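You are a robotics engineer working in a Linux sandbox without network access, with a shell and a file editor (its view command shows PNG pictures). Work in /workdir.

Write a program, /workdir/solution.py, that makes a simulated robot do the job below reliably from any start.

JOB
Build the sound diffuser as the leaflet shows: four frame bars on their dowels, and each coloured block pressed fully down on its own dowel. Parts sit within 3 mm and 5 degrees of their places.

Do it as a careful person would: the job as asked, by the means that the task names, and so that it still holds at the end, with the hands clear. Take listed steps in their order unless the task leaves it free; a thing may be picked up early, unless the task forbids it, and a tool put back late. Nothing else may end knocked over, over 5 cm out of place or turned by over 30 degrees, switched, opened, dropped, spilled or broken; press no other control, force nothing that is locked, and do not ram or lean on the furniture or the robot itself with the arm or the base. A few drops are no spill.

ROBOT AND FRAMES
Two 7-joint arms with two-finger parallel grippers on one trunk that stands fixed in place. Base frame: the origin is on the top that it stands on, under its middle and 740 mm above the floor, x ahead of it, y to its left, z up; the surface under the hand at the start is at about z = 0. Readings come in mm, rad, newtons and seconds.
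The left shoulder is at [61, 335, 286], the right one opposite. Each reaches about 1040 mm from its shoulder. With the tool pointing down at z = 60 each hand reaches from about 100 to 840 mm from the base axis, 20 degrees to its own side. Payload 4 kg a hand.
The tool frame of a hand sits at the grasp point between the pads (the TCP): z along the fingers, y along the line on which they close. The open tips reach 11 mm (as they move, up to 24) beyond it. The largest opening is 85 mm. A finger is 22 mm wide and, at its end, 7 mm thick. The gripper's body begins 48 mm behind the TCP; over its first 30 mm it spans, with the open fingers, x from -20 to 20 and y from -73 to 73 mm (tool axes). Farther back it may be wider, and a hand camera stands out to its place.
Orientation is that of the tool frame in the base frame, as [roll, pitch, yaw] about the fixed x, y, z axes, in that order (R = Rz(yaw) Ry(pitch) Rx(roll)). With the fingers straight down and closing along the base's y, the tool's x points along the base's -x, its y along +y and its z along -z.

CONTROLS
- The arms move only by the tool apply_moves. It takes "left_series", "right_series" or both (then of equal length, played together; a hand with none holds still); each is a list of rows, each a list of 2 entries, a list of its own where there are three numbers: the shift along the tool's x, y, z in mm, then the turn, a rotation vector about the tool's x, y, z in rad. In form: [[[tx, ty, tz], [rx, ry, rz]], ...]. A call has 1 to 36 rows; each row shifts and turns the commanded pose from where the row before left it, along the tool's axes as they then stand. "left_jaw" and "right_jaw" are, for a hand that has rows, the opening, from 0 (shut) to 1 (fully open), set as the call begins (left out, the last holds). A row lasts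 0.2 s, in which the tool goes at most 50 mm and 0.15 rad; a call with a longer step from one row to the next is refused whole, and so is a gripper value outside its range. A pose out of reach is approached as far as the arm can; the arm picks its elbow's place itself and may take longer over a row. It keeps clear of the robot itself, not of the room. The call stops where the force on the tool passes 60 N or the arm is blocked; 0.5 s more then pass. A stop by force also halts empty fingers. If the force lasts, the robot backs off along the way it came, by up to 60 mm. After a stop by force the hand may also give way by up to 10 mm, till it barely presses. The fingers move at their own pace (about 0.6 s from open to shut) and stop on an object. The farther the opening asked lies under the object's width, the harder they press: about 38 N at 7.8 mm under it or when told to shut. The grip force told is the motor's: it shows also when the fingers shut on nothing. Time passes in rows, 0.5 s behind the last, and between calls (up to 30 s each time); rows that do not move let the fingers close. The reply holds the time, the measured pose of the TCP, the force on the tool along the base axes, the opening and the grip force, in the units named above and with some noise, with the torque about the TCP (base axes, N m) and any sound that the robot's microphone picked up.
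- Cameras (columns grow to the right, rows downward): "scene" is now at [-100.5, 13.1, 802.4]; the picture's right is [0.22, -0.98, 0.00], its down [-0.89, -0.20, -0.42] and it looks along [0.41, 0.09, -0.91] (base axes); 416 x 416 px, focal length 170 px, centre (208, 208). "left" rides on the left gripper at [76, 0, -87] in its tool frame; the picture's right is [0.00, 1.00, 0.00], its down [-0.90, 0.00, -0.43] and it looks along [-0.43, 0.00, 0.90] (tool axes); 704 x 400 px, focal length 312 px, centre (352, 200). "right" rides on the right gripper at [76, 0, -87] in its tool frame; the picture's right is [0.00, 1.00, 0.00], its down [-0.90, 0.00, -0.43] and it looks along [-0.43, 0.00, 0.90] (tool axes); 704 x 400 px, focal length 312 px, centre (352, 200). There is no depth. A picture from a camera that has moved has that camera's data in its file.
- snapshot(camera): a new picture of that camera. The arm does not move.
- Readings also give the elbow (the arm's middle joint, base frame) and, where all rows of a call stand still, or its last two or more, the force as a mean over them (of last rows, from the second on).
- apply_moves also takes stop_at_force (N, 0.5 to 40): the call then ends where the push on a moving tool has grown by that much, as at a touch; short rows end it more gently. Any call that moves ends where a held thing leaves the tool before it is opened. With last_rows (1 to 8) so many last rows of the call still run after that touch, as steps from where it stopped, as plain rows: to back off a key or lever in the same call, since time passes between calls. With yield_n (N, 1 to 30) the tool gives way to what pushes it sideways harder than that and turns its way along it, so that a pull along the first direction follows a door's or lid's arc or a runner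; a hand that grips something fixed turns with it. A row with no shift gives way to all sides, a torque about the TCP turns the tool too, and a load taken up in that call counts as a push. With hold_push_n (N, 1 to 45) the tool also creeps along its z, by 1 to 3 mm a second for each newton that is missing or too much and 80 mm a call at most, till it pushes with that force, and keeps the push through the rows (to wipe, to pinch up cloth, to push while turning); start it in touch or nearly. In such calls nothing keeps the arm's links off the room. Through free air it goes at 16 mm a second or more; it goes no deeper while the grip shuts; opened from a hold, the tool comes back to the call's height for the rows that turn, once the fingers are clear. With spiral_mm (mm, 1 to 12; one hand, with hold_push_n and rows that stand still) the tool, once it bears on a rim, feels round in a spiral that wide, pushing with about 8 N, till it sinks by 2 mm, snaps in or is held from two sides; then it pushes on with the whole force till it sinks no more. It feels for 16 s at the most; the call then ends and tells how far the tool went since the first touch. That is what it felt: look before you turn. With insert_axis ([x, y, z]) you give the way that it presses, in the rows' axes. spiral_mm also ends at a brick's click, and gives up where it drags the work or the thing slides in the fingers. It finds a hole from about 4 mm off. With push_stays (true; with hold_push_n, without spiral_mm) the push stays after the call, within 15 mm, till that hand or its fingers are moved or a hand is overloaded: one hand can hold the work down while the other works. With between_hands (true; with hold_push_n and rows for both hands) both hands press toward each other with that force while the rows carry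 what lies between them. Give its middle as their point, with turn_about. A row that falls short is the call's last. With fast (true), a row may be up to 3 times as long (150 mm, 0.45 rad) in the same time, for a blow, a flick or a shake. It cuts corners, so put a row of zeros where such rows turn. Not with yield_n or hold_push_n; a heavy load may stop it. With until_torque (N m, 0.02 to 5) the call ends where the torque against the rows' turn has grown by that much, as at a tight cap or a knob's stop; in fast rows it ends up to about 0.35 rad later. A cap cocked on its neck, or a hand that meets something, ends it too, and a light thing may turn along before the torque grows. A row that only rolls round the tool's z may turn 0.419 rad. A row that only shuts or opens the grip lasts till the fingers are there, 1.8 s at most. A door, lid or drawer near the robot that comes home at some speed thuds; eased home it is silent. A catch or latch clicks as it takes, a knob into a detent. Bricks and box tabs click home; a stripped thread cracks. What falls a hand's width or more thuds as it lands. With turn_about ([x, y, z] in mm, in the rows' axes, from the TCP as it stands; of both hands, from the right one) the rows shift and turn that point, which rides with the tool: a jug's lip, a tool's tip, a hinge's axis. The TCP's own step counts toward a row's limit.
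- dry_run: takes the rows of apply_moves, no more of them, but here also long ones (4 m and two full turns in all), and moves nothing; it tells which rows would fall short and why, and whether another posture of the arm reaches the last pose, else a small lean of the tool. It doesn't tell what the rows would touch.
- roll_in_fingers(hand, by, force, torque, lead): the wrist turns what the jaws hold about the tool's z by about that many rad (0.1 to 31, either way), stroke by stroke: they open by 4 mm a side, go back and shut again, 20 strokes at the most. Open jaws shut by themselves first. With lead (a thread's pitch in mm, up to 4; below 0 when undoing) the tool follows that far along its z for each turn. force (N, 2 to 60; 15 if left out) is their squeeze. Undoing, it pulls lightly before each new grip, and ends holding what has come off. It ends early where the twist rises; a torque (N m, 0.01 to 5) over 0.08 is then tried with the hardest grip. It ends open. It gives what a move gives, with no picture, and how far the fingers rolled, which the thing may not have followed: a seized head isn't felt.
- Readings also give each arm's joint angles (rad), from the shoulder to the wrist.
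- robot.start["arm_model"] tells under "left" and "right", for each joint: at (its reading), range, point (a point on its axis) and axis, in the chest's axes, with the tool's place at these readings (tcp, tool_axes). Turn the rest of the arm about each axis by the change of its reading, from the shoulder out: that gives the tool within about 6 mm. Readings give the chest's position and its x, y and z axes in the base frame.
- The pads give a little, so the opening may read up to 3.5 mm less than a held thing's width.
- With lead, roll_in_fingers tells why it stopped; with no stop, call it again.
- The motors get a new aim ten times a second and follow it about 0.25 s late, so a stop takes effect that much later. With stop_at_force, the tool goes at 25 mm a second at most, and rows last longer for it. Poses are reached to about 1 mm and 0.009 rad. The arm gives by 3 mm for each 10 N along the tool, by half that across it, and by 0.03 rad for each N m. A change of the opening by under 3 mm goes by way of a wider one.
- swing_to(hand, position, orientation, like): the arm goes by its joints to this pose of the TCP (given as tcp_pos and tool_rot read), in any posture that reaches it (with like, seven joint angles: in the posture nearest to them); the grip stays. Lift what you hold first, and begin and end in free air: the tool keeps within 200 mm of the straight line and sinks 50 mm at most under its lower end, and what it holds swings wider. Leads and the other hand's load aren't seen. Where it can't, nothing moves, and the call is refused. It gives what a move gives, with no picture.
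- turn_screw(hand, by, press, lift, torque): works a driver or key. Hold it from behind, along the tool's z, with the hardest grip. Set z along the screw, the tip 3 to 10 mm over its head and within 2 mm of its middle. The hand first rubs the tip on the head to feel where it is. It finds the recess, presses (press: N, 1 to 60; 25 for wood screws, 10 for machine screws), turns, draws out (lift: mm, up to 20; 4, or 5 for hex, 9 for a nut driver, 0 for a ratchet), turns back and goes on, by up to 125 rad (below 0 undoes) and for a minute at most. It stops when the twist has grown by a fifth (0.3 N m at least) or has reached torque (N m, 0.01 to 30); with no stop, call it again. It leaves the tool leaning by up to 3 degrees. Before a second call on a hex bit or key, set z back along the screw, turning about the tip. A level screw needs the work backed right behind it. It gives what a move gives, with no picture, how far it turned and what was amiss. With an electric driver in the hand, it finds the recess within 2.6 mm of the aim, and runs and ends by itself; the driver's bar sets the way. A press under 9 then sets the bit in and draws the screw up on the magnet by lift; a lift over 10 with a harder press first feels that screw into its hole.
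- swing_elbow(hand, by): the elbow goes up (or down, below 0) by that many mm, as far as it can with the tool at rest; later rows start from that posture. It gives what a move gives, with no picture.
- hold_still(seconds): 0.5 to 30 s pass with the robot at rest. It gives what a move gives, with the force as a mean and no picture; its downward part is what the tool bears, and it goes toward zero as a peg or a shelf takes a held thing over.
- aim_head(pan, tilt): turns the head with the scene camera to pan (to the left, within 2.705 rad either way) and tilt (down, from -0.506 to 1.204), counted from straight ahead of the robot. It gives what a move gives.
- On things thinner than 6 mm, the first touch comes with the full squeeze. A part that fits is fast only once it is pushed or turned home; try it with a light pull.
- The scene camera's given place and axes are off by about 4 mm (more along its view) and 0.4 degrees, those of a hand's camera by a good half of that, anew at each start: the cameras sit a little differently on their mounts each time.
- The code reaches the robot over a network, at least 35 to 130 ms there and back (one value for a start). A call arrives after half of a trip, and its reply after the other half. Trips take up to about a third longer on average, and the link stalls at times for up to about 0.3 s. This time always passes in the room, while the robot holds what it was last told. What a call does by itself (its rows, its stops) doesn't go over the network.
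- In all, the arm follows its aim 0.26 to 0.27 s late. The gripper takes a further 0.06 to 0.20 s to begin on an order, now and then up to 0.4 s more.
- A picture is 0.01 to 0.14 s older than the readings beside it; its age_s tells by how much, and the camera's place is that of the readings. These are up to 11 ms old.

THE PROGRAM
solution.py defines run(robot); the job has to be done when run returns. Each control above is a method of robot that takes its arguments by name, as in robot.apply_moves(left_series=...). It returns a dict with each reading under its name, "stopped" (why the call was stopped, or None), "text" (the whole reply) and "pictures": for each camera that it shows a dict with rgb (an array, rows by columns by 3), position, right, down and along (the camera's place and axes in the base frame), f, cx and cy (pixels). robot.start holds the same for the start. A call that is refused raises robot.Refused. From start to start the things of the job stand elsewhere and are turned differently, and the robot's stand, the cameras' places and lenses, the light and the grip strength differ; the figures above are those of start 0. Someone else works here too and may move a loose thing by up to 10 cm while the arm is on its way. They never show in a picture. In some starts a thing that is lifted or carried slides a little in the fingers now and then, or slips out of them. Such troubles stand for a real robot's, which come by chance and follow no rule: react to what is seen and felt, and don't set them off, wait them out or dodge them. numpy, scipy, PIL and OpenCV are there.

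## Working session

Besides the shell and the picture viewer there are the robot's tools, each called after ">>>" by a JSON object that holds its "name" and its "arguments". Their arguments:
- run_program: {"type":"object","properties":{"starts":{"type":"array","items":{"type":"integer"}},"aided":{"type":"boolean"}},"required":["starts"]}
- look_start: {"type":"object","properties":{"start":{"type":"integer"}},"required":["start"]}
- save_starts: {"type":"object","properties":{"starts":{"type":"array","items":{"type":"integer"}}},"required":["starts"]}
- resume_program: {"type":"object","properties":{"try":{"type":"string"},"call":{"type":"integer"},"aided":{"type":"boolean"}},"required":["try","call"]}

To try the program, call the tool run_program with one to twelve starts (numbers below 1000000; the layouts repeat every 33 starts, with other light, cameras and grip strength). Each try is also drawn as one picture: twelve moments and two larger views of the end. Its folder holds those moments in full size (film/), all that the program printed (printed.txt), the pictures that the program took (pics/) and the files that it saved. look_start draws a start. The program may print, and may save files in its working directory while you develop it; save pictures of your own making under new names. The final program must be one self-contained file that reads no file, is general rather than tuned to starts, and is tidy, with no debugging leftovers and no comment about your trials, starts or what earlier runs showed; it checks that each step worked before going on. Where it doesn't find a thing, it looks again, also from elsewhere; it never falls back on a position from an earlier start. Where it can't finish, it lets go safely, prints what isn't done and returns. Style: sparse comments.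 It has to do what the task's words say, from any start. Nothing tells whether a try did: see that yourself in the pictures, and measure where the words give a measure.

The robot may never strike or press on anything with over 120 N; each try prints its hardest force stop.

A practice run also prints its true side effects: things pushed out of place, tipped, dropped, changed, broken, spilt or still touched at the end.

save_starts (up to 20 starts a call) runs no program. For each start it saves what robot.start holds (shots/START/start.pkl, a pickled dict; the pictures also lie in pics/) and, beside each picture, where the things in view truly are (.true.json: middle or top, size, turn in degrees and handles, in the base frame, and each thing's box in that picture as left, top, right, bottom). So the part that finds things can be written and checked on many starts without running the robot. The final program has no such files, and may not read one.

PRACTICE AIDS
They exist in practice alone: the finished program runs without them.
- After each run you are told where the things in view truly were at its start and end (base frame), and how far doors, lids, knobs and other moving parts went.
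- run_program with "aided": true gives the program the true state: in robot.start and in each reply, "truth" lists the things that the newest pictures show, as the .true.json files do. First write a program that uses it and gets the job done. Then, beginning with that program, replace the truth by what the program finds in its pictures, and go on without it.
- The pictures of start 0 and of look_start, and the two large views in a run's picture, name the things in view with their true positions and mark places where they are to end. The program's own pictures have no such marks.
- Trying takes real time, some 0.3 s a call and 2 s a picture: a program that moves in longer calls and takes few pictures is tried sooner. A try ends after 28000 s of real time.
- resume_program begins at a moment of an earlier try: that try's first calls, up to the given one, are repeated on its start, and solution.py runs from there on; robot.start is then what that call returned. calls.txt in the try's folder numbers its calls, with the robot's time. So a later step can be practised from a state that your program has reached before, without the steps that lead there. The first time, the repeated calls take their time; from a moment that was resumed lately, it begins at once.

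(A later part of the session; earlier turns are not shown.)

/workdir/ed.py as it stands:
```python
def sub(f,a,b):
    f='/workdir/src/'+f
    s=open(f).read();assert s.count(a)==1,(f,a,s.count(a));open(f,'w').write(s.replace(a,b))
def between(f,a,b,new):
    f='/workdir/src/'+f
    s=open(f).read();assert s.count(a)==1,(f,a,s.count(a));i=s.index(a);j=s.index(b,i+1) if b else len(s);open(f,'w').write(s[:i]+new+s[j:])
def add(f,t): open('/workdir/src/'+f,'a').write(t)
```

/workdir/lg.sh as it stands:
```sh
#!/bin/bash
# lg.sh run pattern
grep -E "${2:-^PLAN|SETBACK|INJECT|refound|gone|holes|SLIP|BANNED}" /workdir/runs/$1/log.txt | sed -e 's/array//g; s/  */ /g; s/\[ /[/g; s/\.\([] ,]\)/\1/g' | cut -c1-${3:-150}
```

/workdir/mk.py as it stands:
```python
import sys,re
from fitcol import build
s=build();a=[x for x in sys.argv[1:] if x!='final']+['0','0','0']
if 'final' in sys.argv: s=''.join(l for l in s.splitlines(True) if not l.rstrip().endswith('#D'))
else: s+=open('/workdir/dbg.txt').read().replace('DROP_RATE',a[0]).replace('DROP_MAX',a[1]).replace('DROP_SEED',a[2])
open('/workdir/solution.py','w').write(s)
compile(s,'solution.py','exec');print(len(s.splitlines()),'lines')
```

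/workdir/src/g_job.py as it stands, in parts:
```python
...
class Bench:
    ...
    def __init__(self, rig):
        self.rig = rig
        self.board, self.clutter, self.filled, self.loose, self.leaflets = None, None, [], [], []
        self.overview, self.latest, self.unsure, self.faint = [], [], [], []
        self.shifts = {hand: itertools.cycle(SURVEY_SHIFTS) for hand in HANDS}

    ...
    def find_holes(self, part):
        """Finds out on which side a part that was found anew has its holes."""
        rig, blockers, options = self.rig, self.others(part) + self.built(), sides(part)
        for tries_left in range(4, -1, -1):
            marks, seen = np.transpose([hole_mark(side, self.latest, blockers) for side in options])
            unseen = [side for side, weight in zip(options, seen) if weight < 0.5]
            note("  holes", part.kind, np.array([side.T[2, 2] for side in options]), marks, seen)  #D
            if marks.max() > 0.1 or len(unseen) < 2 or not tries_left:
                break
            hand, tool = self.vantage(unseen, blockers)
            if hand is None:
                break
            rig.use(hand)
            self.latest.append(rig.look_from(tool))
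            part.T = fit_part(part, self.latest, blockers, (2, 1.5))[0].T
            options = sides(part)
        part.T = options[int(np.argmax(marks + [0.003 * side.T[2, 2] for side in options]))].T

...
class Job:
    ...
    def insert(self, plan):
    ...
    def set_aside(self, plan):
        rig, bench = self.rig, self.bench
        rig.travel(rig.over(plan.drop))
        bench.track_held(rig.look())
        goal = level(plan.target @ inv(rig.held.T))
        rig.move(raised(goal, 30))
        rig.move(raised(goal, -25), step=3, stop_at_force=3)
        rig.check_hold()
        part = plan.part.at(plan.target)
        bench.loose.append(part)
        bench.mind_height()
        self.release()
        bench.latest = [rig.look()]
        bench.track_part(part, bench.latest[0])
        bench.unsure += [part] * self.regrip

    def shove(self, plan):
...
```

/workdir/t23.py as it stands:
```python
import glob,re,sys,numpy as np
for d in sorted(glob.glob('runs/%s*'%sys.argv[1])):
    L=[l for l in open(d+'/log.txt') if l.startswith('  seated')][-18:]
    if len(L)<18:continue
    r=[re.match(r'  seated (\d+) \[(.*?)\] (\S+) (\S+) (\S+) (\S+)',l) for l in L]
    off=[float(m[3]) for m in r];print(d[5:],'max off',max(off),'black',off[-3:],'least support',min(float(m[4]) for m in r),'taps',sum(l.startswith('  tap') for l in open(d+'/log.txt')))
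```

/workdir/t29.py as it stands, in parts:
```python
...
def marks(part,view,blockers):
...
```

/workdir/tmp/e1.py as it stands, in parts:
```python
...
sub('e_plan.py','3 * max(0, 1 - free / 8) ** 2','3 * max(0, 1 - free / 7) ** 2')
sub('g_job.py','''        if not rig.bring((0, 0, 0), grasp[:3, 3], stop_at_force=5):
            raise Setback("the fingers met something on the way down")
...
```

>>> {"name": "run_program", "arguments": {"starts": [1,3,6,10,13,25]}}

```text
start 1: the program ran to its end; ended at 1155 s after 641 calls; force stops 0; side effects: none; picture: runs/025_start1/film.png
truly, at the start (base frame, mm): diffuser back board middle [329.0, 219.0, 15.0], turned -85.0 degrees; frame bar middle [322.0, 446.0, 9.0], turned 178.0 degrees; frame bar middle [339.0, -68.0, 9.0], turned 175.0 degrees; frame bar middle [274.0, 503.0, 9.0], turned -180.0 degrees; frame bar middle [307.0, -134.0, 9.0], turned 176.0 degrees; white block middle [187.0, 190.0, 18.0], turned 94.0 degrees; white block middle [487.0, 493.0, 18.0], turned -59.0 degrees; orange block middle [199.0, 16.0, 30.0], turned -18.0 degrees; orange block middle [161.0, 307.0, 30.0], turned 145.0 degrees; orange block middle [466.0, 16.0, 30.0], turned -26.0 degrees; orange block middle [432.0, 383.0, 30.0], turned -101.0 degrees; teal block middle [94.0, 190.0, 43.0], turned -109.0 degrees; teal block middle [196.0, 419.0, 43.0], turned 118.0 degrees; teal block middle [357.0, 69.0, 43.0], turned 51.0 degrees; teal block middle [398.0, 566.0, 43.0], turned 152.0 degrees; black block middle [465.0, -106.0, 55.0], turned -60.0 degrees
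truly, at the end (base frame, mm): diffuser back board middle [329.0, 220.0, 15.0], turned -86.0 degrees; frame bar middle [413.0, 236.0, 29.0], turned 94.0 degrees; frame bar middle [345.0, 137.0, 29.0], turned 4.0 degrees; frame bar middle [315.0, 304.0, 29.0], turned -176.0 degrees; frame bar middle [246.0, 205.0, 29.0], turned -86.0 degrees; white block middle [390.0, 168.0, 38.0], turned 5.0 degrees; white block middle [275.0, 197.0, 38.0], turned 94.0 degrees; white block middle [344.0, 278.0, 38.0], turned -85.0 degrees; orange block middle [312.0, 200.0, 50.0], turned -86.0 degrees; orange block middle [269.0, 272.0, 50.0], turned 95.0 degrees; orange block middle [384.0, 243.0, 50.0], turned -175.0 degrees; orange block middle [277.0, 160.0, 50.0], turned 94.0 degrees; teal block middle [315.0, 163.0, 63.0], turned 94.0 degrees; teal block middle [347.0, 240.0, 63.0], turned 95.0 degrees; teal block middle [307.0, 275.0, 63.0], turned -176.0 degrees; teal block middle [387.0, 206.0, 63.0], turned 94.0 degrees
orange is not where it was; DROP orange orange slipped out; DROP orange orange slipped out; DROP teal teal slipped out; All parts are fitted.

start 3: the program ran to its end; ended at 1018 s after 600 calls; force stops 0; side effects: none; picture: runs/025_start3/film.png
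truly, at the start (base frame, mm): diffuser back board middle [336.0, -112.0, 15.0], turned -89.0 degrees; frame bar middle [325.0, 179.0, 9.0], turned 176.0 degrees; frame bar middle [322.0, -388.0, 9.0], turned 174.0 degrees; frame bar middle [498.0, 198.0, 9.0], turned 50.0 degrees; frame bar middle [361.0, -445.0, 9.0], turned 179.0 degrees; white block middle [115.0, 162.0, 18.0], turned -161.0 degrees; white block middle [132.0, 9.0, 18.0], turned 1.0 degrees; white block middle [159.0, 90.0, 18.0], turned -91.0 degrees; orange block middle [161.0, -394.0, 30.0], turned -42.0 degrees; orange block middle [196.0, -39.0, 30.0], turned 82.0 degrees; orange block middle [432.0, -254.0, 30.0], turned 91.0 degrees; orange block middle [322.0, 115.0, 30.0], turned 77.0 degrees; teal block middle [151.0, -128.0, 43.0], turned -70.0 degrees; teal block middle [232.0, 246.0, 43.0], turned -89.0 degrees; teal block middle [350.0, -295.0, 43.0], turned 150.0 degrees; teal block middle [338.0, 246.0, 43.0], turned 24.0 degrees
truly, at the end (base frame, mm): diffuser back board middle [336.0, -111.0, 15.0], turned -89.0 degrees; frame bar middle [347.0, -196.0, 29.0], turned 1.0 degrees; frame bar middle [326.0, -27.0, 29.0], turned -179.0 degrees; frame bar middle [252.0, -122.0, 29.0], turned 91.0 degrees; frame bar middle [421.0, -101.0, 29.0], turned 91.0 degrees; white block middle [280.0, -131.0, 38.0], turned 1.0 degrees; white block middle [394.0, -167.0, 38.0], turned -89.0 degrees; white block middle [354.0, -55.0, 38.0], turned -89.0 degrees; orange block middle [281.0, -169.0, 50.0], turned 91.0 degrees; orange block middle [279.0, -56.0, 50.0], turned 92.0 degrees; orange block middle [318.0, -130.0, 50.0], turned 1.0 degrees; orange block middle [392.0, -92.0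, 50.0], turned -89.0 degrees; teal block middle [393.0, -129.0, 63.0], turned -89.0 degrees; teal block middle [317.0, -55.0, 63.0], turned -179.0 degrees; teal block middle [355.0, -92.0, 63.0], turned -179.0 degrees; teal block middle [319.0, -168.0, 63.0], turned -179.0 degrees
DROP orange orange slipped out; DROP orange orange slipped out; DROP teal teal slipped out; DROP teal teal slipped out; All parts are fitted.

start 6: the program ran to its end; ended at 799 s after 505 calls; force stops 0; side effects: none; picture: runs/025_start6/film.png
truly, at the start (base frame, mm): diffuser back board middle [325.0, 190.0, 15.0], turned -90.0 degrees; frame bar middle [251.0, 478.0, 9.0], turned -176.0 degrees; frame bar middle [280.0, -86.0, 9.0], turned 175.0 degrees; frame bar middle [463.0, 526.0, 9.0], turned -28.0 degrees; frame bar middle [408.0, -145.0, 9.0], turned 174.0 degrees; white block middle [461.0, 306.0, 18.0], turned 157.0 degrees; white block middle [148.0, 64.0, 18.0], turned -124.0 degrees; white block middle [159.0, 321.0, 18.0], turned 178.0 degrees; orange block middle [159.0, 180.0, 30.0], turned 135.0 degrees; orange block middle [456.0, 374.0, 30.0], turned -99.0 degrees; orange block middle [130.0, 258.0, 30.0], turned 35.0 degrees; orange block middle [295.0, 400.0, 30.0], turned -94.0 degrees; teal block middle [466.0, 195.0, 43.0], turned -61.0 degrees; teal block middle [257.0, 342.0, 43.0], turned 106.0 degrees; teal block middle [365.0, 0.0, 43.0], turned -110.0 degrees; teal block middle [368.0, 385.0, 43.0], turned 93.0 degrees
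truly, at the end (base frame, mm): diffuser back board middle [326.0, 188.0, 15.0], turned -91.0 degrees; frame bar middle [318.0, 272.0, 29.0], turned 179.0 degrees; frame bar middle [334.0, 103.0, 29.0], turned -1.0 degrees; frame bar middle [411.0, 195.0, 29.0], turned -91.0 degrees; frame bar middle [241.0, 180.0, 29.0], turned -91.0 degrees; white block middle [345.0, 243.0, 38.0], turned 179.0 degrees; white block middle [269.0, 170.0, 38.0], turned 89.0 degrees; white block middle [381.0, 130.0, 38.0], turned 90.0 degrees; orange block middle [382.0, 205.0, 50.0], turned -1.0 degrees; orange block middle [270.0, 245.0, 50.0], turned 179.0 degrees; orange block middle [307.0, 169.0, 50.0], turned -91.0 degrees; orange block middle [269.0, 132.0, 50.0], turned 179.0 degrees; teal block middle [382.0, 168.0, 63.0], turned -91.0 degrees; teal block middle [306.0, 132.0, 63.0], turned -1.0 degrees; teal block middle [308.0, 244.0, 63.0], turned -91.0 degrees; teal block middle [345.0, 206.0, 63.0], turned -1.0 degrees
All parts are fitted.

start 10: the program ran to its end; ended at 1054 s after 628 calls; force stops 0; side effects: none; picture: runs/025_start10/film.png
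truly, at the start (base frame, mm): diffuser back board middle [332.0, 169.0, 15.0], turned -86.0 degrees; frame bar middle [373.0, 392.0, 9.0], turned 180.0 degrees; frame bar middle [335.0, -160.0, 9.0], turned 12.0 degrees; frame bar middle [165.0, -173.0, 9.0], turned 95.0 degrees; white block middle [258.0, 318.0, 18.0], turned 94.0 degrees; white block middle [249.0, 25.0, 18.0], turned -135.0 degrees; white block middle [353.0, 470.0, 18.0], turned -90.0 degrees; orange block middle [178.0, 60.0, 30.0], turned 112.0 degrees; orange block middle [431.0, 310.0, 30.0], turned 43.0 degrees; orange block middle [140.0, 170.0, 30.0], turned 33.0 degrees; orange block middle [160.0, 353.0, 30.0], turned 4.0 degrees; teal block middle [383.0, -10.0, 43.0], turned -150.0 degrees; teal block middle [318.0, 307.0, 43.0], turned 15.0 degrees; teal block middle [473.0, -66.0, 43.0], turned -14.0 degrees; teal block middle [455.0, 514.0, 43.0], turned 23.0 degrees; black block middle [129.0, -5.0, 55.0], turned -162.0 degrees
truly, at the end (base frame, mm): diffuser back board middle [332.0, 169.0, 15.0], turned -86.0 degrees; frame bar middle [347.0, 85.0, 29.0], turned -176.0 degrees; frame bar middle [248.0, 153.0, 29.0], turned 94.0 degrees; frame bar middle [317.0, 252.0, 29.0], turned -176.0 degrees; frame bar middle [416.0, 184.0, 29.0], turned 94.0 degrees; white block middle [392.0, 116.0, 38.0], turned 4.0 degrees; white block middle [347.0, 226.0, 38.0], turned -176.0 degrees; white block middle [277.0, 146.0, 38.0], turned -86.0 degrees; orange block middle [387.0, 191.0, 50.0], turned 4.0 degrees; orange block middle [272.0, 221.0, 50.0], turned 94.0 degrees; orange block middle [314.0, 149.0, 50.0], turned -86.0 degrees; orange block middle [280.0, 108.0, 50.0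], turned -86.0 degrees; teal block middle [349.0, 189.0, 63.0], turned -86.0 degrees; teal block middle [317.0, 111.0, 63.0], turned -86.0 degrees; teal block middle [309.0, 223.0, 63.0], turned 93.0 degrees; teal block middle [389.0, 154.0, 63.0], turned 4.0 degrees
DROP white white slipped out; orange is not where it was; DROP teal teal slipped out; DROP black black slipped out; All parts are fitted.

start 13: the program ran to its end; ended at 1548 s after 818 calls; force stops 0; side effects: none; picture: runs/025_start13/film.png
truly, at the start (base frame, mm): diffuser back board middle [243.0, 105.0, 15.0], turned -72.0 degrees; frame bar middle [290.0, 417.0, 9.0], turned 179.0 degrees; frame bar middle [306.0, -142.0, 9.0], turned 178.0 degrees; frame bar middle [398.0, 463.0, 9.0], turned 175.0 degrees; frame bar middle [289.0, -196.0, 9.0], turned 174.0 degrees; white block middle [443.0, 244.0, 18.0], turned -117.0 degrees; white block middle [271.0, -52.0, 18.0], turned -18.0 degrees; white block middle [264.0, 489.0, 18.0], turned 163.0 degrees; orange block middle [106.0, -55.0, 30.0], turned -56.0 degrees; orange block middle [561.0, 416.0, 30.0], turned -156.0 degrees; orange block middle [540.0, -157.0, 30.0], turned 93.0 degrees; teal block middle [411.0, -7.0, 43.0], turned 96.0 degrees; teal block middle [200.0, 345.0, 43.0], turned -97.0 degrees; teal block middle [451.0, 53.0, 43.0], turned 152.0 degrees; teal block middle [283.0, 320.0, 43.0], turned 91.0 degrees; black block middle [342.0, 282.0, 55.0], turned 166.0 degrees
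truly, at the end (base frame, mm): diffuser back board middle [241.0, 105.0, 15.0], turned -71.0 degrees; frame bar middle [277.0, 27.0, 29.0], turned 19.0 degrees; frame bar middle [164.0, 69.0, 29.0], turned -71.0 degrees; frame bar middle [318.0, 141.0, 29.0], turned 109.0 degrees; frame bar middle [205.0, 182.0, 29.0], turned 19.0 degrees; white block middle [194.0, 69.0, 38.0], turned -162.0 degrees; white block middle [241.0, 164.0, 38.0], turned 19.0 degrees; white block middle [312.0, 69.0, 38.0], turned 18.0 degrees; orange block middle [229.0, 81.0, 50.0], turned 108.0 degrees; orange block middle [206.0, 33.0, 50.0], turned 19.0 degrees; orange block middle [288.0, 140.0, 50.0], turned 19.0 degrees; orange block middle [170.0, 140.0, 50.0], turned 109.0 degrees; teal block middle [300.0, 105.0, 63.0], turned 109.0 degrees; teal block middle [253.0, 128.0, 63.0], turned -161.0 degrees; teal block middle [205.0, 152.0, 63.0], turned 19.0 degrees; teal block middle [241.0, 45.0, 63.0], turned 18.0 degrees
bar is not where it was; DROP bar bar slipped out; DROP bar bar slipped out; DROP bar bar slipped out; DROP orange orange slipped out; orange did not go onto its dowel; DROP orange orange slipped out; All parts are fitted.

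start 25: the program ran to its end; ended at 1046 s after 624 calls; force stops 0; side effects: none; picture: runs/025_start25/film.png
truly, at the start (base frame, mm): diffuser back board middle [325.0, -110.0, 15.0], turned -90.0 degrees; frame bar middle [57.0, 98.0, 9.0], turned -168.0 degrees; frame bar middle [308.0, -317.0, 9.0], turned 95.0 degrees; frame bar middle [191.0, 224.0, 9.0], turned -172.0 degrees; frame bar middle [366.0, -440.0, 9.0], turned 3.0 degrees; white block middle [246.0, 55.0, 18.0], turned -63.0 degrees; white block middle [119.0, -183.0, 18.0], turned 176.0 degrees; white block middle [143.0, 31.0, 18.0], turned 29.0 degrees; orange block middle [205.0, -357.0, 30.0], turned -18.0 degrees; orange block middle [406.0, 64.0, 30.0], turned -153.0 degrees; orange block middle [463.0, -168.0, 30.0], turned 157.0 degrees; orange block middle [384.0, 147.0, 30.0], turned -68.0 degrees; teal block middle [174.0, -255.0, 43.0], turned 94.0 degrees; teal block middle [536.0, 174.0, 43.0], turned -162.0 degrees; teal block middle [233.0, -239.0, 43.0], turned -163.0 degrees; teal block middle [337.0, 46.0, 43.0], turned 95.0 degrees
truly, at the end (base frame, mm): diffuser back board middle [325.0, -110.0, 15.0], turned -90.0 degrees; frame bar middle [409.0, -102.0, 29.0], turned 90.0 degrees; frame bar middle [316.0, -26.0, 29.0], turned 180.0 degrees; frame bar middle [333.0, -195.0, 29.0], turned 180.0 degrees; frame bar middle [241.0, -119.0, 29.0], turned 89.0 degrees; white block middle [269.0, -129.0, 38.0], turned -90.0 degrees; white block middle [344.0, -54.0, 38.0], turned -91.0 degrees; white block middle [381.0, -167.0, 38.0], turned -91.0 degrees; orange block middle [269.0, -166.0, 50.0], turned 180.0 degrees; orange block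 middle [382.0, -92.0, 50.0], turned 90.0 degrees; orange block middle [269.0, -54.0, 50.0], turned 0.0 degrees; orange block middle [306.0, -129.0, 50.0], turned -180.0 degrees; teal block middle [306.0, -166.0, 63.0], turned -1.0 degrees; teal block middle [307.0, -54.0, 63.0], turned 90.0 degrees; teal block middle [381.0, -129.0, 63.0], turned -90.0 degrees; teal block middle [344.0, -92.0, 63.0], turned 0.0 degrees
DROP bar bar slipped out; DROP bar bar slipped out; DROP bar bar slipped out; DROP white white slipped out; DROP teal teal slipped out; All parts are fitted.
```

```bash
cd /workdir; grep -h felt runs/025*/log.txt | awk '{printf "%s%s ", substr($2,1,1), $3}'; echo; for s in 1 3 6 10 13 25; do echo -n "$s: "; grep -c felt runs/025_start$s/log.txt; done; grep -B22 -m1 "SETBACK the orange part did not" <(grep -vE "^      mv|  tap" runs/025_start13/log.txt) | sed -e 's/array//g; s/  */ /g' | cut -c1-160; ./lg.sh 025_start13 | grep -A14 -m1 "INJECT" >/dev/null; ./lg.sh 025_start13 | awk '/PLAN orange/{p=1} p' | head -22; python t23.py 025
```

```text
r0.46 r0.28 l-0.37 l-0.14 l-0.37 l-0.38 l-0.69 l-0.68 r-0.26 r0.38 l-0.36 l-0.38 l-0.39 l-0.47 l-0.44 l-0.63 l-0.24 l-0.25 r-0.47 r-0.37 l0.04 l-0.29 r-0.05 r-0.38 r0.06 r0.08 r0.63 r0.44 l-0.22 l-0.08 l-0.16 l-0.22 l-0.45 l-0.56 r0.09 r0.07 r-0.29 r-0.14 r0.6 r0.6 r0.14 r0.04 r0.52 r0.3 l-0.55 l-0.65 l-0.26 l-0.21 
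1: 8
3: 8
6: 8
10: 8
13: 8
25: 8
 pic 118
 held [-1.02 0.68 1.43] [ 0.01 -0. 0.04] 1.0 1.0 
 pic 119
 part [-3.07 1.11 0. ] 0.0 0.8
PLAN orange left [ 358. -132. 30.] 8 [230. 81. 50.] 0.5 (-3.14, 0.15) (0.32, 0.15) [-1.87 0. 18.77] 16.0 
 pic 120
 part [-0.62 -1.41 0. ] 0.23 0.88
 pic 121
 part [-0.59 -0.41 0. ] 0.12 0.96
 pic 122
 held [0.05 0.47 0.02] [-0.02 -0.01 0.05] 1.0 1.0 
 board [-0.9 1.36 0.1 ] 0.26 0.92 374
 pic 123
 held [-0.07 0.01 0.31] [ 0.04 -0.05 -0.05] 1.0 1.0 
 board [-0.19 0.29 0.63] -0.01 0.93 440
 off [-0.08 -0.9 0.02]
 down 9.42 [-0.4, 0.0, 1.2]
 pic 124
 held [-0.07 0.04 0.07] [ 0.01 -0.04 -0.01] 1.0 1.0 
 board [ 1.12 -1.4 0.4 ] 0.42 0.91 404
 off [-0.46 0.19 0.29]
 down 8.99 [0.8, 0.1, 1.0]
SETBACK the orange part did not go onto its dowel
PLAN orange left [107 -55 30] 10 [206 35 50] 0.2 (2.14, 0.0) (1.89, -0.0) [0 0 17.71] 16.0 
INJECT 1 10 [137.61 -53.05 195.16]
SETBACK the orange part slipped out
refound [('orange', ([44, -74, 36]), ([-0.03, 0.82, -0.57]), np.float64(0.91))] {'orange': 1}
 holes orange [-0.57 0.57] [0.04 0.04] [0 0]
 holes orange [-0.55 0.55] [0.04 0.04] [0 0]
 holes orange [-0.52 0.52] [0.04 0.04] [0 0]
 holes orange [-0.53 0.53] [0.04 0.04] [0 0]
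 holes orange [-0.52 0.52] [0.04 0.04] [0 0]
PLAN orange left [42 -74 32] None [304 -88 18] 1.2 (1.96, -0.4) (3.14, 0.15) [-13.38 0 10.93] 16.0 
 held [-5.07 0.31 35.47] [0.06 -16.53 -0.04] 0.39 0.98 SLIP
PLAN orange left [560 417 30] 10 [208 35 50] 0.1 (-1.12, 0.0) (1.89, -0.0) [0 0 17.71] 16.0 
 held [-0.75 0.81 -0.35] [-0.07 -0.41 0.06] 0.84 1.0 SLIP
PLAN orange right [541 -158 30] 7 [290 142 50] 1.1 (1.63, -0.3) (0.32, -0.3) [3.69 0 19.55] 16.0 
PLAN orange left [140 431 30] 9 [171 142 50] 2.6 (-2.4, -0.45) (1.9, -0.45) [5.44 -0 20.07] 16.0 
PLAN orange left [311 -88 18] None [361 -133 30] 4.5 (-3.14, 0.6) (-0.0, -0.97) [8.75 -0 23.24] 16.0 
PLAN orange left [358 -132 30] 8 [230 81 50] 0.5 (-3.14, 0.15) (0.32, 0.15) [-1.87 0 18.77] 16.0 
SETBACK the orange part did not go onto its dowel
INJECT 11 19 [236.98 78.3 290 ]
SETBACK the orange part slipped out
refound [('orange', ([324, -47, 18]), ([1, 0, -0]), np.float64(0.93))] {'orange': 1}
 holes orange [-0 0] [0.04 0.04] [0 0]
025_start1 max off 3.42 black [0.91, 0.73, 3.42] least support 0.88 taps 11
025_start10 max off 2.33 black [0.37, 0.38, 2.33] least support 0.94 taps 9
025_start13 max off 2.02 black [1.16, 0.19, 1.09] least support 0.87 taps 30
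025_start25 max off 1.8 black [0.76, 0.85, 0.29] least support 0.87 taps 1
025_start3 max off 3.39 black [0.63, 1.59, 0.88] least support 0.81 taps 0
025_start6 max off 2.01 black [1.7, 0.59, 0.66] least support 0.89 taps 15
```

```bash
cd /workdir && cat > tmp/e.py <<'E'
import sys;sys.path.insert(0,'/workdir')
from ed import *
sub('g_job.py','''        self.overview, self.latest, self.unsure, self.faint = [], [], [], []
''','''        self.overview, self.latest = [], []
        self.faint, self.unsure, self.guessed = [], [], []  # Parts seen poorly; holes to be sought; holes not seen.
''')
sub('g_job.py','''        part.T = options[int(np.argmax(marks''','''        if marks.max() <= 0.1 and len(unseen) > 1:
            self.guessed.append(part)
        part.T = options[int(np.argmax(marks''')
sub('g_job.py','''        bench.unsure += [part] * self.regrip
''','''        if self.regrip or plan.part in bench.guessed:
            bench.unsure.append(part)
''')
E
python tmp/e.py && python mk.py 0.25 6 321
```

```text
1918 lines
```

>>> {"name": "run_program", "arguments": {"starts": [0,4,9,15,17,21]}}

```text
start 0: the program crashed; ended at 647 s after 309 calls; force stops 0; side effects: dif bar0 is still touched; picture: runs/026_start0/film.png
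truly, at the start (base frame, mm): diffuser back board middle [219.0, 79.0, 15.0], turned -88.0 degrees; frame bar middle [389.0, 366.0, 9.0], turned -179.0 degrees; frame bar middle [87.0, -141.0, 9.0], turned -74.0 degrees; frame bar middle [219.0, 422.0, 9.0], turned 166.0 degrees; frame bar middle [399.0, -231.0, 9.0], turned 2.0 degrees; white block middle [166.0, 238.0, 18.0], turned -93.0 degrees; white block middle [441.0, 32.0, 18.0], turned 12.0 degrees; white block middle [200.0, 322.0, 18.0], turned -11.0 degrees; orange block middle [274.0, -167.0, 30.0], turned -87.0 degrees; orange block middle [427.0, 429.0, 30.0], turned -167.0 degrees; orange block middle [309.0, -89.0, 30.0], turned -103.0 degrees; orange block middle [294.0, 305.0, 30.0], turned -93.0 degrees; teal block middle [387.0, -45.0, 43.0], turned 118.0 degrees; teal block middle [295.0, 242.0, 43.0], turned -113.0 degrees; teal block middle [368.0, 75.0, 43.0], turned 133.0 degrees; teal block middle [408.0, 208.0, 43.0], turned -155.0 degrees
truly, at the end (base frame, mm): diffuser back board middle [219.0, 79.0, 15.0], turned -88.0 degrees; frame bar middle [142.0, -198.0, 223.0], turned -146.0 degrees; frame bar middle [135.0, 68.0, 29.0], turned -88.0 degrees; frame bar middle [231.0, -4.0, 29.0], turned -178.0 degrees; frame bar middle [208.0, 164.0, 29.0], turned 2.0 degrees; white block middle [166.0, 238.0, 18.0], turned -93.0 degrees; white block middle [441.0, 32.0, 18.0], turned 12.0 degrees; white block middle [200.0, 322.0, 18.0], turned -11.0 degrees; orange block middle [274.0, -167.0, 30.0], turned -87.0 degrees; orange block middle [309.0, -89.0, 30.0], turned -103.0 degrees; orange block middle [294.0, 305.0, 30.0], turned -93.0 degrees; teal block middle [387.0, -45.0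, 43.0], turned 118.0 degrees; teal block middle [295.0, 242.0, 43.0], turned -113.0 degrees; teal block middle [368.0, 75.0, 43.0], turned 133.0 degrees; teal block middle [408.0, 208.0, 43.0], turned -155.0 degrees; black block middle [476.0, -210.0, 55.0], turned 0.0 degrees
DROP bar bar slipped out; fingers did not close on bar; bar slipped out; bar has slid too far in fingers; Traceback (most recent call last):
  File "<frozen runpy>", line 203, in _run_module_as_main
  File "<frozen runpy>", line 88, in _run_code
  File "solution.py", line 1847, in run
    stage()
    ~~~~~^^
  File "solution.py", line 1821, in build
    self.advance()
    ~~~~~~~~~~~~^^
  File "solution.py", line 1798, in advance
    return self.set_aside(plan) if plan.place is None else self.insert(plan)
           ~~~~~~~~~~~~~~^^^^^^
  File "solution.py", line 1754, in set_aside
    bench.track_held(rig.look())
    ~~~~~~~~~~~~~~~~^^^^^^^^^^^^
  File "solution.py", line 1388, in track_held
    held, support = fit_held(self.rig.held, view, self.built() + self.loose)
                    ~~~~~~~~^^^^^^^^^^^^^^^^^^^^^^^^^^^^^^^^^^^^^^^^^^^^^^^^
  File "solution.py", line 746, in fit_held
    T, support, count = refine(guess, plain(held), [view], known, freedom, (3, 2, 1.3, 0.9, 0.6))
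                        ~~~~~~^^^^^^^^^^^^^^^^^^^^^^^^^^^^^^^^^^^^^^^^^^^^^^^^^^^^^^^^^^^^^^^^^^^
  File "solution.py", line 463, in refine
    visible = [(view, *shape.edges(T, view, blockers)) for view in views]
                       ~~~~~~~~~~~^^^^^^^^^^^^^^^^^^^
  File "solution.py", line 409, in edges
    lines = [box.edges(eye, step) + (np.array(i),) for i, box in enumerate(self.boxes)]
             ~~~~~~~~~^^^^^^^^^^^
  File "solution.py", line 150, in edges
    return carry(self.T, np.vstack(points)), np.vstack(tangents), np.concatenate(outline)
                         ~~~~~~~~~^^^^^^^^
    return _nx.concatenate(arrs, 0, dtype=dtype, casting=casting)
           ~~~~~~~~~~~~~~~^^^^^^^^^^^^^^^^^^^^^^^^^^^^^^^^^^^^^^^
ValueError: need at least one array to concatenate

start 4: the program ran to its end; ended at 1280 s after 701 calls; force stops 0; side effects: none; picture: runs/026_start4/film.png
truly, at the start (base frame, mm): diffuser back board middle [324.0, 91.0, 15.0], turned -88.0 degrees; frame bar middle [484.0, 421.0, 9.0], turned 119.0 degrees; frame bar middle [291.0, -186.0, 9.0], turned 179.0 degrees; frame bar middle [335.0, 403.0, 9.0], turned 170.0 degrees; frame bar middle [170.0, -136.0, 9.0], turned 93.0 degrees; white block middle [457.0, 281.0, 18.0], turned -69.0 degrees; white block middle [166.0, 25.0, 18.0], turned -28.0 degrees; white block middle [350.0, 475.0, 18.0], turned 104.0 degrees; orange block middle [481.0, -4.0, 30.0], turned -139.0 degrees; orange block middle [477.0, 177.0, 30.0], turned 29.0 degrees; orange block middle [292.0, -50.0, 30.0], turned 171.0 degrees; orange block middle [371.0, 241.0, 30.0], turned -10.0 degrees; teal block middle [280.0, -114.0, 43.0], turned 165.0 degrees; teal block middle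 [256.0, 247.0, 43.0], turned -10.0 degrees; teal block middle [239.0, -242.0, 43.0], turned -88.0 degrees; teal block middle [349.0, 307.0, 43.0], turned 142.0 degrees
truly, at the end (base frame, mm): diffuser back board middle [323.0, 93.0, 15.0], turned -88.0 degrees; frame bar middle [311.0, 177.0, 29.0], turned -178.0 degrees; frame bar middle [239.0, 81.0, 29.0], turned -88.0 degrees; frame bar middle [335.0, 9.0, 29.0], turned 2.0 degrees; frame bar middle [407.0, 105.0, 29.0], turned -88.0 degrees; white block middle [340.0, 150.0, 38.0], turned -89.0 degrees; white block middle [382.0, 39.0, 38.0], turned -88.0 degrees; white block middle [268.0, 72.0, 38.0], turned 92.0 degrees; orange block middle [305.0, 74.0, 50.0], turned -178.0 degrees; orange block middle [379.0, 114.0, 50.0], turned -88.0 degrees; orange block middle [265.0, 147.0, 50.0], turned -178.0 degrees; orange block middle [269.0, 35.0, 50.0], turned 2.0 degrees; teal block middle [303.0, 149.0, 63.0], turned 2.0 degrees; teal block middle [307.0, 36.0, 63.0], turned -178.0 degrees; teal block middle [380.0, 76.0, 63.0], turned -88.0 degrees; teal block middle [341.0, 113.0, 63.0], turned -178.0 degrees
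DROP white white slipped out; DROP white white slipped out; a does not sit; no white can be taken; no white can be taken; no white can be taken; no white can be taken; no white can be taken; Stopped: no white part can be taken
Not fitted: white

start 9: the program ran to its end; ended at 1245 s after 684 calls; force stops 0; side effects: none; picture: runs/026_start9/film.png
truly, at the start (base frame, mm): diffuser back board middle [325.0, 190.0, 15.0], turned -90.0 degrees; frame bar middle [334.0, 453.0, 9.0], turned 177.0 degrees; frame bar middle [315.0, -62.0, 9.0], turned 162.0 degrees; frame bar middle [337.0, 536.0, 9.0], turned 6.0 degrees; frame bar middle [337.0, -137.0, 9.0], turned 172.0 degrees; white block middle [148.0, -108.0, 18.0], turned 125.0 degrees; white block middle [269.0, 367.0, 18.0], turned 41.0 degrees; orange block middle [427.0, 55.0, 30.0], turned 142.0 degrees; orange block middle [193.0, 345.0, 30.0], turned 22.0 degrees; orange block middle [102.0, 101.0, 30.0], turned 72.0 degrees; teal block middle [167.0, 209.0, 43.0], turned 173.0 degrees; teal block middle [450.0, 391.0, 43.0], turned -27.0 degrees; teal block middle [285.0, 17.0, 43.0], turned 122.0 degrees; teal block middle [469.0, 313.0, 43.0], turned -18.0 degrees; black block middle [517.0, -118.0, 55.0], turned 1.0 degrees; black block middle [343.0, 368.0, 55.0], turned -33.0 degrees
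truly, at the end (base frame, mm): diffuser back board middle [325.0, 191.0, 15.0], turned -90.0 degrees; frame bar middle [316.0, 275.0, 29.0], turned -179.0 degrees; frame bar middle [335.0, 106.0, 29.0], turned 0.0 degrees; frame bar middle [410.0, 200.0, 29.0], turned -90.0 degrees; frame bar middle [241.0, 181.0, 29.0], turned -90.0 degrees; white block middle [269.0, 172.0, 38.0], turned -89.0 degrees; white block middle [344.0, 247.0, 38.0], turned 91.0 degrees; white block middle [382.0, 135.0, 38.0], turned -90.0 degrees; orange block middle [382.0, 210.0, 50.0], turned 0.0 degrees; orange block middle [269.0, 247.0, 50.0], turned -89.0 degrees; orange block middle [307.0, 172.0, 50.0], turned -89.0 degrees; orange block middle [269.0, 134.0, 50.0], turned -180.0 degrees; teal block middle [307.0, 134.0, 63.0], turned 90.0 degrees; teal block middle [344.0, 210.0, 64.0], turned 0.0 degrees; teal block middle [306.0, 247.0, 63.0], turned -90.0 degrees; teal block middle [382.0, 172.0, 63.0], turned 180.0 degrees
DROP white white slipped out; DROP orange orange slipped out; teal slipped out; DROP teal teal slipped out; DROP black black slipped out; black slipped out; All parts are fitted.

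start 15: the program ran to its end; ended at 1288 s after 698 calls; force stops 0; side effects: none; picture: runs/026_start15/film.png
truly, at the start (base frame, mm): diffuser back board middle [386.0, 65.0, 15.0], turned 172.0 degrees; frame bar middle [384.0, 320.0, 9.0], turned -178.0 degrees; frame bar middle [287.0, -179.0, 9.0], turned -169.0 degrees; frame bar middle [154.0, 409.0, 9.0], turned -4.0 degrees; frame bar middle [365.0, -248.0, 9.0], turned -179.0 degrees; white block middle [216.0, 262.0, 18.0], turned -81.0 degrees; white block middle [124.0, -116.0, 18.0], turned -53.0 degrees; white block middle [150.0, 335.0, 18.0], turned 69.0 degrees; orange block middle [235.0, -74.0, 30.0], turned -60.0 degrees; orange block middle [394.0, 255.0, 30.0], turned 117.0 degrees; orange block middle [169.0, -8.0, 30.0], turned 15.0 degrees; orange block middle [324.0, 234.0, 30.0], turned 130.0 degrees; teal block middle [134.0, -218.0, 43.0], turned -117.0 degrees; teal block middle [379.0, 457.0, 43.0], turned 103.0 degrees; teal block middle [209.0, 86.0, 43.0], turned 56.0 degrees; teal block middle [104.0, 217.0, 43.0], turned 134.0 degrees
truly, at the end (base frame, mm): diffuser back board middle [386.0, 66.0, 15.0], turned 172.0 degrees; frame bar middle [301.0, 70.0, 29.0], turned 82.0 degrees; frame bar middle [382.0, -19.0, 29.0], turned -9.0 degrees; frame bar middle [471.0, 62.0, 29.0], turned -99.0 degrees; frame bar middle [389.0, 151.0, 29.0], turned -8.0 degrees; white block middle [322.0, 19.0, 38.0], turned -9.0 degrees; white block middle [439.0, 39.0, 38.0], turned -9.0 degrees; white block middle [376.0, 124.0, 38.0], turned 172.0 degrees; orange block middle [396.0, 8.0, 50.0], turned 171.0 degrees; orange block middle [450.0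, 113.0, 50.0], turned -8.0 degrees; orange block middle [370.0, 87.0, 50.0], turned 171.0 degrees; orange block middle [339.0, 130.0, 50.0], turned -9.0 degrees; teal block middle [333.0, 93.0, 63.0], turned -9.0 degrees; teal block middle [444.0, 76.0, 63.0], turned -99.0 degrees; teal block middle [359.0, 13.0, 63.0], turned -98.0 degrees; teal block middle [402.0, 45.0, 63.0], turned -99.0 degrees
DROP white white slipped out; white did not go onto its dowel; fingers met something on way down; white is not where it was; DROP white white slipped out; DROP orange orange slipped out; All parts are fitted.

start 17: the program ran to its end; ended at 1095 s after 600 calls; force stops 0; side effects: none; picture: runs/026_start17/film.png
truly, at the start (base frame, mm): diffuser back board middle [309.0, 99.0, 15.0], turned -88.0 degrees; frame bar middle [330.0, 375.0, 9.0], turned -172.0 degrees; frame bar middle [266.0, -145.0, 9.0], turned 179.0 degrees; frame bar middle [398.0, 461.0, 9.0], turned -1.0 degrees; frame bar middle [228.0, -205.0, 9.0], turned 179.0 degrees; white block middle [455.0, 203.0, 18.0], turned -27.0 degrees; white block middle [175.0, -55.0, 18.0], turned 55.0 degrees; orange block middle [477.0, 23.0, 30.0], turned -149.0 degrees; orange block middle [456.0, 383.0, 30.0], turned -18.0 degrees; orange block middle [157.0, 155.0, 30.0], turned 14.0 degrees; orange block middle [112.0, 242.0, 30.0], turned 9.0 degrees; teal block middle [252.0, -94.0, 43.0], turned 151.0 degrees; teal block middle [297.0, 258.0, 43.0], turned 142.0 degrees; teal block middle [318.0, -45.0, 43.0], turned 44.0 degrees; teal block middle [221.0, 269.0, 43.0], turned -74.0 degrees; black block middle [101.0, -70.0, 55.0], turned -83.0 degrees
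truly, at the end (base frame, mm): diffuser back board middle [309.0, 99.0, 15.0], turned -88.0 degrees; frame bar middle [321.0, 14.0, 29.0], turned -178.0 degrees; frame bar middle [298.0, 183.0, 29.0], turned 2.0 degrees; frame bar middle [225.0, 88.0, 29.0], turned -89.0 degrees; frame bar middle [394.0, 111.0, 29.0], turned 92.0 degrees; white block middle [327.0, 156.0, 38.0], turned 2.0 degrees; white block middle [254.0, 79.0, 38.0], turned 91.0 degrees; white block middle [367.0, 44.0, 38.0], turned -178.0 degrees; orange block middle [365.0, 119.0, 50.0], turned 92.0 degrees; orange block middle [291.0, 80.0, 50.0], turned -179.0 degrees; orange block middle [252.0, 153.0, 50.0], turned -88.0 degrees; orange block middle [255.0, 41.0, 50.0], turned 1.0 degrees; teal block middle [289.0, 155.0, 63.0], turned -178.0 degrees; teal block middle [328.0, 118.0, 63.0], turned 2.0 degrees; teal block middle [366.0, 82.0, 63.0], turned 1.0 degrees; teal block middle [292.0, 42.0, 63.0], turned -178.0 degrees
DROP bar bar slipped out; DROP bar bar slipped out; DROP black black slipped out; DROP black black slipped out; DROP black black slipped out; no black can be taken; no black can be taken; no black can be taken; no black can be taken; no black can be taken; Stopped: no black part can be taken
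Not fitted: black

start 21: the program ran to its end; ended at 2357 s after 1225 calls; force stops 0; side effects: none; picture: runs/026_start21/film.png
truly, at the start (base frame, mm): diffuser back board middle [272.0, 135.0, 15.0], turned -88.0 degrees; frame bar middle [270.0, 412.0, 9.0], turned -180.0 degrees; frame bar middle [118.0, -67.0, 9.0], turned 95.0 degrees; frame bar middle [182.0, 489.0, 9.0], turned 162.0 degrees; frame bar middle [269.0, -198.0, 9.0], turned 177.0 degrees; white block middle [333.0, 360.0, 18.0], turned 173.0 degrees; white block middle [223.0, -2.0, 18.0], turned -17.0 degrees; white block middle [99.0, 202.0, 18.0], turned 9.0 degrees; orange block middle [307.0, -121.0, 30.0], turned 41.0 degrees; orange block middle [391.0, 334.0, 30.0], turned -74.0 degrees; orange block middle [435.0, 260.0, 30.0], turned 95.0 degrees; orange block middle [228.0, 359.0, 30.0], turned -66.0 degrees; teal block middle [393.0, -156.0, 43.0], turned -65.0 degrees; teal block middle [177.0, 287.0, 43.0], turned -35.0 degrees; teal block middle [409.0, 123.0, 43.0], turned -15.0 degrees; teal block middle [424.0, 428.0, 43.0], turned 155.0 degrees
truly, at the end (base frame, mm): diffuser back board middle [272.0, 135.0, 15.0], turned -88.0 degrees; frame bar middle [261.0, 219.0, 29.0], turned -179.0 degrees; frame bar middle [188.0, 124.0, 29.0], turned -89.0 degrees; frame bar middle [283.0, 50.0, 29.0], turned 1.0 degrees; frame bar middle [356.0, 146.0, 29.0], turned -89.0 degrees; white block middle [217.0, 115.0, 38.0], turned 91.0 degrees; white block middle [289.0, 192.0, 38.0], turned 2.0 degrees; white block middle [330.0, 80.0, 38.0], turned 91.0 degrees; orange block middle [254.0, 116.0, 50.0], turned 1.0 degrees; orange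 block middle [328.0, 155.0, 50.0], turned -179.0 degrees; orange block middle [215.0, 190.0, 50.0], turned 92.0 degrees; orange block middle [218.0, 77.0, 50.0], turned 2.0 degrees; teal block middle [329.0, 118.0, 63.0], turned -88.0 degrees; teal block middle [252.0, 191.0, 63.0], turned -178.0 degrees; teal block middle [255.0, 78.0, 63.0], turned -179.0 degrees; teal block middle [291.0, 154.0, 63.0], turned -179.0 degrees
DROP bar bar slipped out; bar slipped out; bar slipped out; fingers met something on way down; fingers met something on way down; fingers met something on way down; fingers met something on way down; fingers met something on way down; fingers met something on way down; fingers met something on way down; fingers met something on way down; fingers met something on way down; fingers met something on way down; fingers met something on way down; fingers met something on way down; fingers met something on way down; fingers met something on way down; fingers met something on way down; fingers met something on way down; fingers met something on way down; fingers met something on way down; fingers met something on way down; fingers met something on way down; fingers met something on way down; fingers met something on way down; fingers met something on way down; fingers met something on way down; fingers met something on way down; fingers met something on way down; fingers met something on way down; fingers met something on way down; fingers met something on way down; fingers met something on way down; fingers met something on way down; fingers met something on way down; DROP white white slipped out; DROP teal teal slipped out; orange is not where it was; DROP black black slipped out; DROP black black slipped out; black is not where it was; black is not where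 it was; All parts are fitted.
```

```bash
cd /workdir; echo == 0; ./lg.sh 026_start0 '^PLAN|SETBACK|INJECT|refound|gone|SLIP|BANNED' 150 | tail -17; grep "pic" runs/026_start0/log.txt | tail -1; echo == 4; ./lg.sh 026_start4 'seated [456] |SETBACK a|refound' 150 | tail -12;  grep -B22 "SETBACK a part" runs/026_start4/log.txt | grep pic; echo == 17; ./lg.sh 026_start17 '^PLAN|SETBACK|INJECT|refound|gone|SLIP|BANNED|holes' 150 | awk '/PLAN black/{p=1} p' | head -24; grep -A6 -m1 "SETBACK no black" runs/026_start17/log.txt | grep pic; echo == 21;  ./lg.sh 026_start21 '^PLAN|SETBACK|INJECT|refound|gone|SLIP|BANNED' 150 | head -26; grep -B9 -m1 "SETBACK the fingers met" runs/026_start21/log.txt | sed 's/  */ /g' | cut -c1-170
```

```text
== 0
PLAN bar left [100 461 84] None [478 -211 9] 11.1 (-3.14, -1.15) (1.57, 0.42) [67.09 0 52.72] 16.0 
SETBACK the fingers did not close on the bar part
gone bar [98.02 458.31 84 ] 0.15
refound [('bar', ([105, 528, 9]), ([0, 0, 1]), np.float64(0.96))] {'bar': 1}
PLAN bar left [105 529 9] None [145 -196 84] 4.9 (-1.66, -0.8) (-0.0, 0.77) [1.61 0 25.21] 16.0 
PLAN bar right [142 -195 84] None [478 -211 9] 14.0 (-1.49, -1.15) (-1.57, 0.42) [67.09 -0 52.72] 16.0 
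SETBACK the bar part slipped out
refound [('bar', ([148, -261, 9]), ([0, 0, 1]), np.float64(0.64))] {'bar': 1}
PLAN bar left [149 -261 9] 0 [304 91 29] 4.6 (-2.13, -0.3) (1.6, -0.3) [-36.59 0 33.32] 16.0 
 held [-6.75 2.39 -0.64] [-0.05 15.31 -0.27] 0.61 0.69 SLIP
SETBACK the bar part has slid too far in the fingers
gone black [225.06 -85.71 55 ] 0.11
refound [('black', ([244, -44, 42]), ([0.11, 0.88, 0.45]), np.float64(0.85))] {'black': 1}
PLAN bar left [277 11 258] None [112 -130 9] 5.0 (-2.3, 0.0) (2.35, -0.56) [-45.53 2.4 33.57] 0 
 held [0.04 0.08 27.83] [0.01 0 0.02] 0.0 1.0 SLIP
PLAN black left [244 -45 42] None [478 -211 55] 2.8 (-1.77, -0.53) (3.14, 0.57) [2.95 0 18.1 ] 16.0 
PLAN bar left [116 -130 9] None [145 -199 84] 7.3 (2.35, -0.8) (-0.0, 0.77) [19.73 -0 6.56] 16.0 
    pic 77
== 4
refound [] {'white': 1}
refound [] {'white': 1}
refound [('white', ([504, 153, 119]), ([0.39, 0.01, 0.92]), np.float64(0.28))] {'white': 1}
refound [] {'white': 1}
refound [('white', ([546, 567, 18]), ([0, 0, 1]), np.float64(0.34))] {'white': 1}
refound [('white', ([545, 567, 18]), ([0, 0, 1]), np.float64(0.33))] {'white': 1}
refound [] {'white': 1}
refound [] {'white': 1}
refound [('white', ([422, 600, 18]), ([0, 0, 1]), np.float64(0.46))] {'white': 1}
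refound [] {'white': 1}
refound [] {'white': 1}
refound [] {'white': 1}
    pic 110
    pic 111
== 17
PLAN black right [101 -70 55] 15 [364 156 75] 0.0 (-1.44, 0.0) (-3.11, -0.0) [0 0 42.71] 16.0 
INJECT 12 16 [326.22 123.81 248.4 ]
SETBACK the black part slipped out
refound [('black', ([319, 119, 162]), ([-0, 0, 1]), np.float64(0.9))] {'black': 1}
 holes black [1 -1] [0.04 0 ] [0 6.46]
PLAN black right [319 119 162] 15 [364 156 75] 0.0 (-2.77, -0.0) (-3.12, -0.0) [0 0 42.71] 16.0 
PLAN black right [388 -74 55] 16 [330 43 75] 0.0 (-1.61, 0.0) (-3.11, -0.0) [0 0 42.71] 16.0 
INJECT 1 15 [388.47 -75.46 269.1 ]
SETBACK the black part slipped out
refound [('black', ([322, -75, 18]), ([1, -0, 0]), np.float64(0.88))] {'black': 1}
 holes black [0 -0] [0.04 0.04] [0 0]
 holes black [0 -0] [0.04 0.01] [0 0.54]
PLAN black left [429 264 55] 16 [330 43 75] 0.4 (-1.59, 0.0) (-3.11, -0.0) [0 0 42.71] 16.0 
PLAN black left [322 -75 18] None [400 -127 55] 6.2 (0.04, -0.8) (-2.36, 0.77) [2.51 0 17.05] 16.0 
INJECT 35 43 [387.66 -134.76 237.49]
SETBACK the black part slipped out
refound [('black', ([525, -36, 56]), ([-0.39, 0.59, 0.71]), np.float64(0.48))] {'black': 1}
 holes black [0.71 -0.71] [0.04 0.04] [0 0]
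 holes black [0.72 -0.72] [0.04 0.39] [0 1.07]
SETBACK no black part can be taken
refound [] {}
SETBACK no black part can be taken
refound [] {}
SETBACK no black part can be taken
    pic 117
    pic 118
    pic 119
== 21
refound [('white', ([332, 360, 18]), ([0, 0, 1]), np.float64(0.53))] {'white': 1}
PLAN bar left [118 -67 9] 1 [260 219 29] 2.8 (1.66, -0.3) (-3.11, -0.3) [0.66 0 21.79] 16.0 
INJECT 13 19 [311.44 147.1 207.16]
SETBACK the bar part slipped out
refound [('bar', ([296, 21, 33]), ([0.22, -0.98, -0.04]), np.float64(0.73))] {'bar': 1}
PLAN bar right [296 21 33] 1 [262 220 29] 2.1 (-1.22, -0.09) (-3.12, -0.3) [0.66 0 21.79] 16.0 
SETBACK the bar part slipped out
refound [('bar', ([283, 169, 39]), ([0.01, -0.05, -1 ]), np.float64(0.89))] {'bar': 1}
PLAN bar right [284 169 39] 2 [188 124 29] 2.0 (0.52, -0.15) (-1.54, -0.15) [-12.52 0 22.61] 16.0 
PLAN bar left [269 -198 9] 1 [260 220 29] 3.2 (-0.06, -0.3) (-3.11, -0.3) [0.66 0 21.79] 16.0 
SETBACK the bar part slipped out
refound [('bar', ([271, -246, 9]), ([0, 0, 1]), np.float64(0.82))] {'bar': 1}
PLAN bar left [269 412 9] 1 [262 219 29] 2.8 (3.14, -0.3) (-3.12, -0.3) [0.66 0 21.79] 16.0 
PLAN bar left [271 -246 9] 3 [284 52 29] 2.9 (-0.01, -0.15) (-3.11, -0.15) [13.19 0 18.72] 16.0 
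SETBACK the fingers met something on the way down
refound [] {}
PLAN bar left [272 -246 9] 3 [285 51 29] 2.9 (3.14, -0.15) (-3.12, -0.15) [13.19 0 18.72] 16.0 
SETBACK the fingers met something on the way down
refound [] {}
PLAN bar right [271 -246 9] 3 [285 51 29] 3.2 (3.14, -0.3) (0.03, -0.3) [0.66 0 21.79] 16.0 
SETBACK the fingers met something on the way down
refound [] {}
PLAN bar right [270 -246 9] 3 [282 51 29] 3.6 (-3.14, -0.45) (0.03, -0.45) [0.98 -0 22.87] 16.0 
SETBACK the fingers met something on the way down
refound [] {}
PLAN bar left [270 -246 9] 3 [282 51 29] 3.8 (0.0, -0.3) (-3.11, -0.3) [13.08 -0 17.95] 16.0 
PLAN bar left [ 271. -246. 9.] 3 [284. 52. 29.] 2.9 (-0.01, -0.15) (-3.11, -0.15) [13.19 0. 18.72] 16.0 
 mv 402.4 l [ 281.1 -245.8 166.1] e [ 0.1 -0.7 0.7] [-2. -2. -6.] F [-0.1, 0.5, 0.2] w 34.3 q3 -1.02 
 pic 51
 part [-0.03 0.42 0. ] 0.05 0.95
 mv 404.0 l [ 281. -245.4 74.5] e [-0.1 -0.5 0.1] [ 1. -0. -3.] F [-0.7, 0.1, 0.4] w 34.3 q3 -0.97 
 pic 52
 part [ 0.46 -0.36 0. ] 0.11 0.97
 mv 405.0 l [ 281.5 -245.8 65.5] e [-0. -0.3 -0.3] [ 1. -0. -7.] F [-0.4, 0.2, -0.2] w 34.3 q3 -0.96 
 mv 406.5 l [ 280.5 -245.3 29.9] e [ 1.2 -1.4 27.2] [-2. 0. -5.] F [0.3, -0.2, 1.3] w 34.3 q3 -0.95 stopped in row 1 (left hand): the force on the tool changed by as much
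SETBACK the fingers met something on the way down
```

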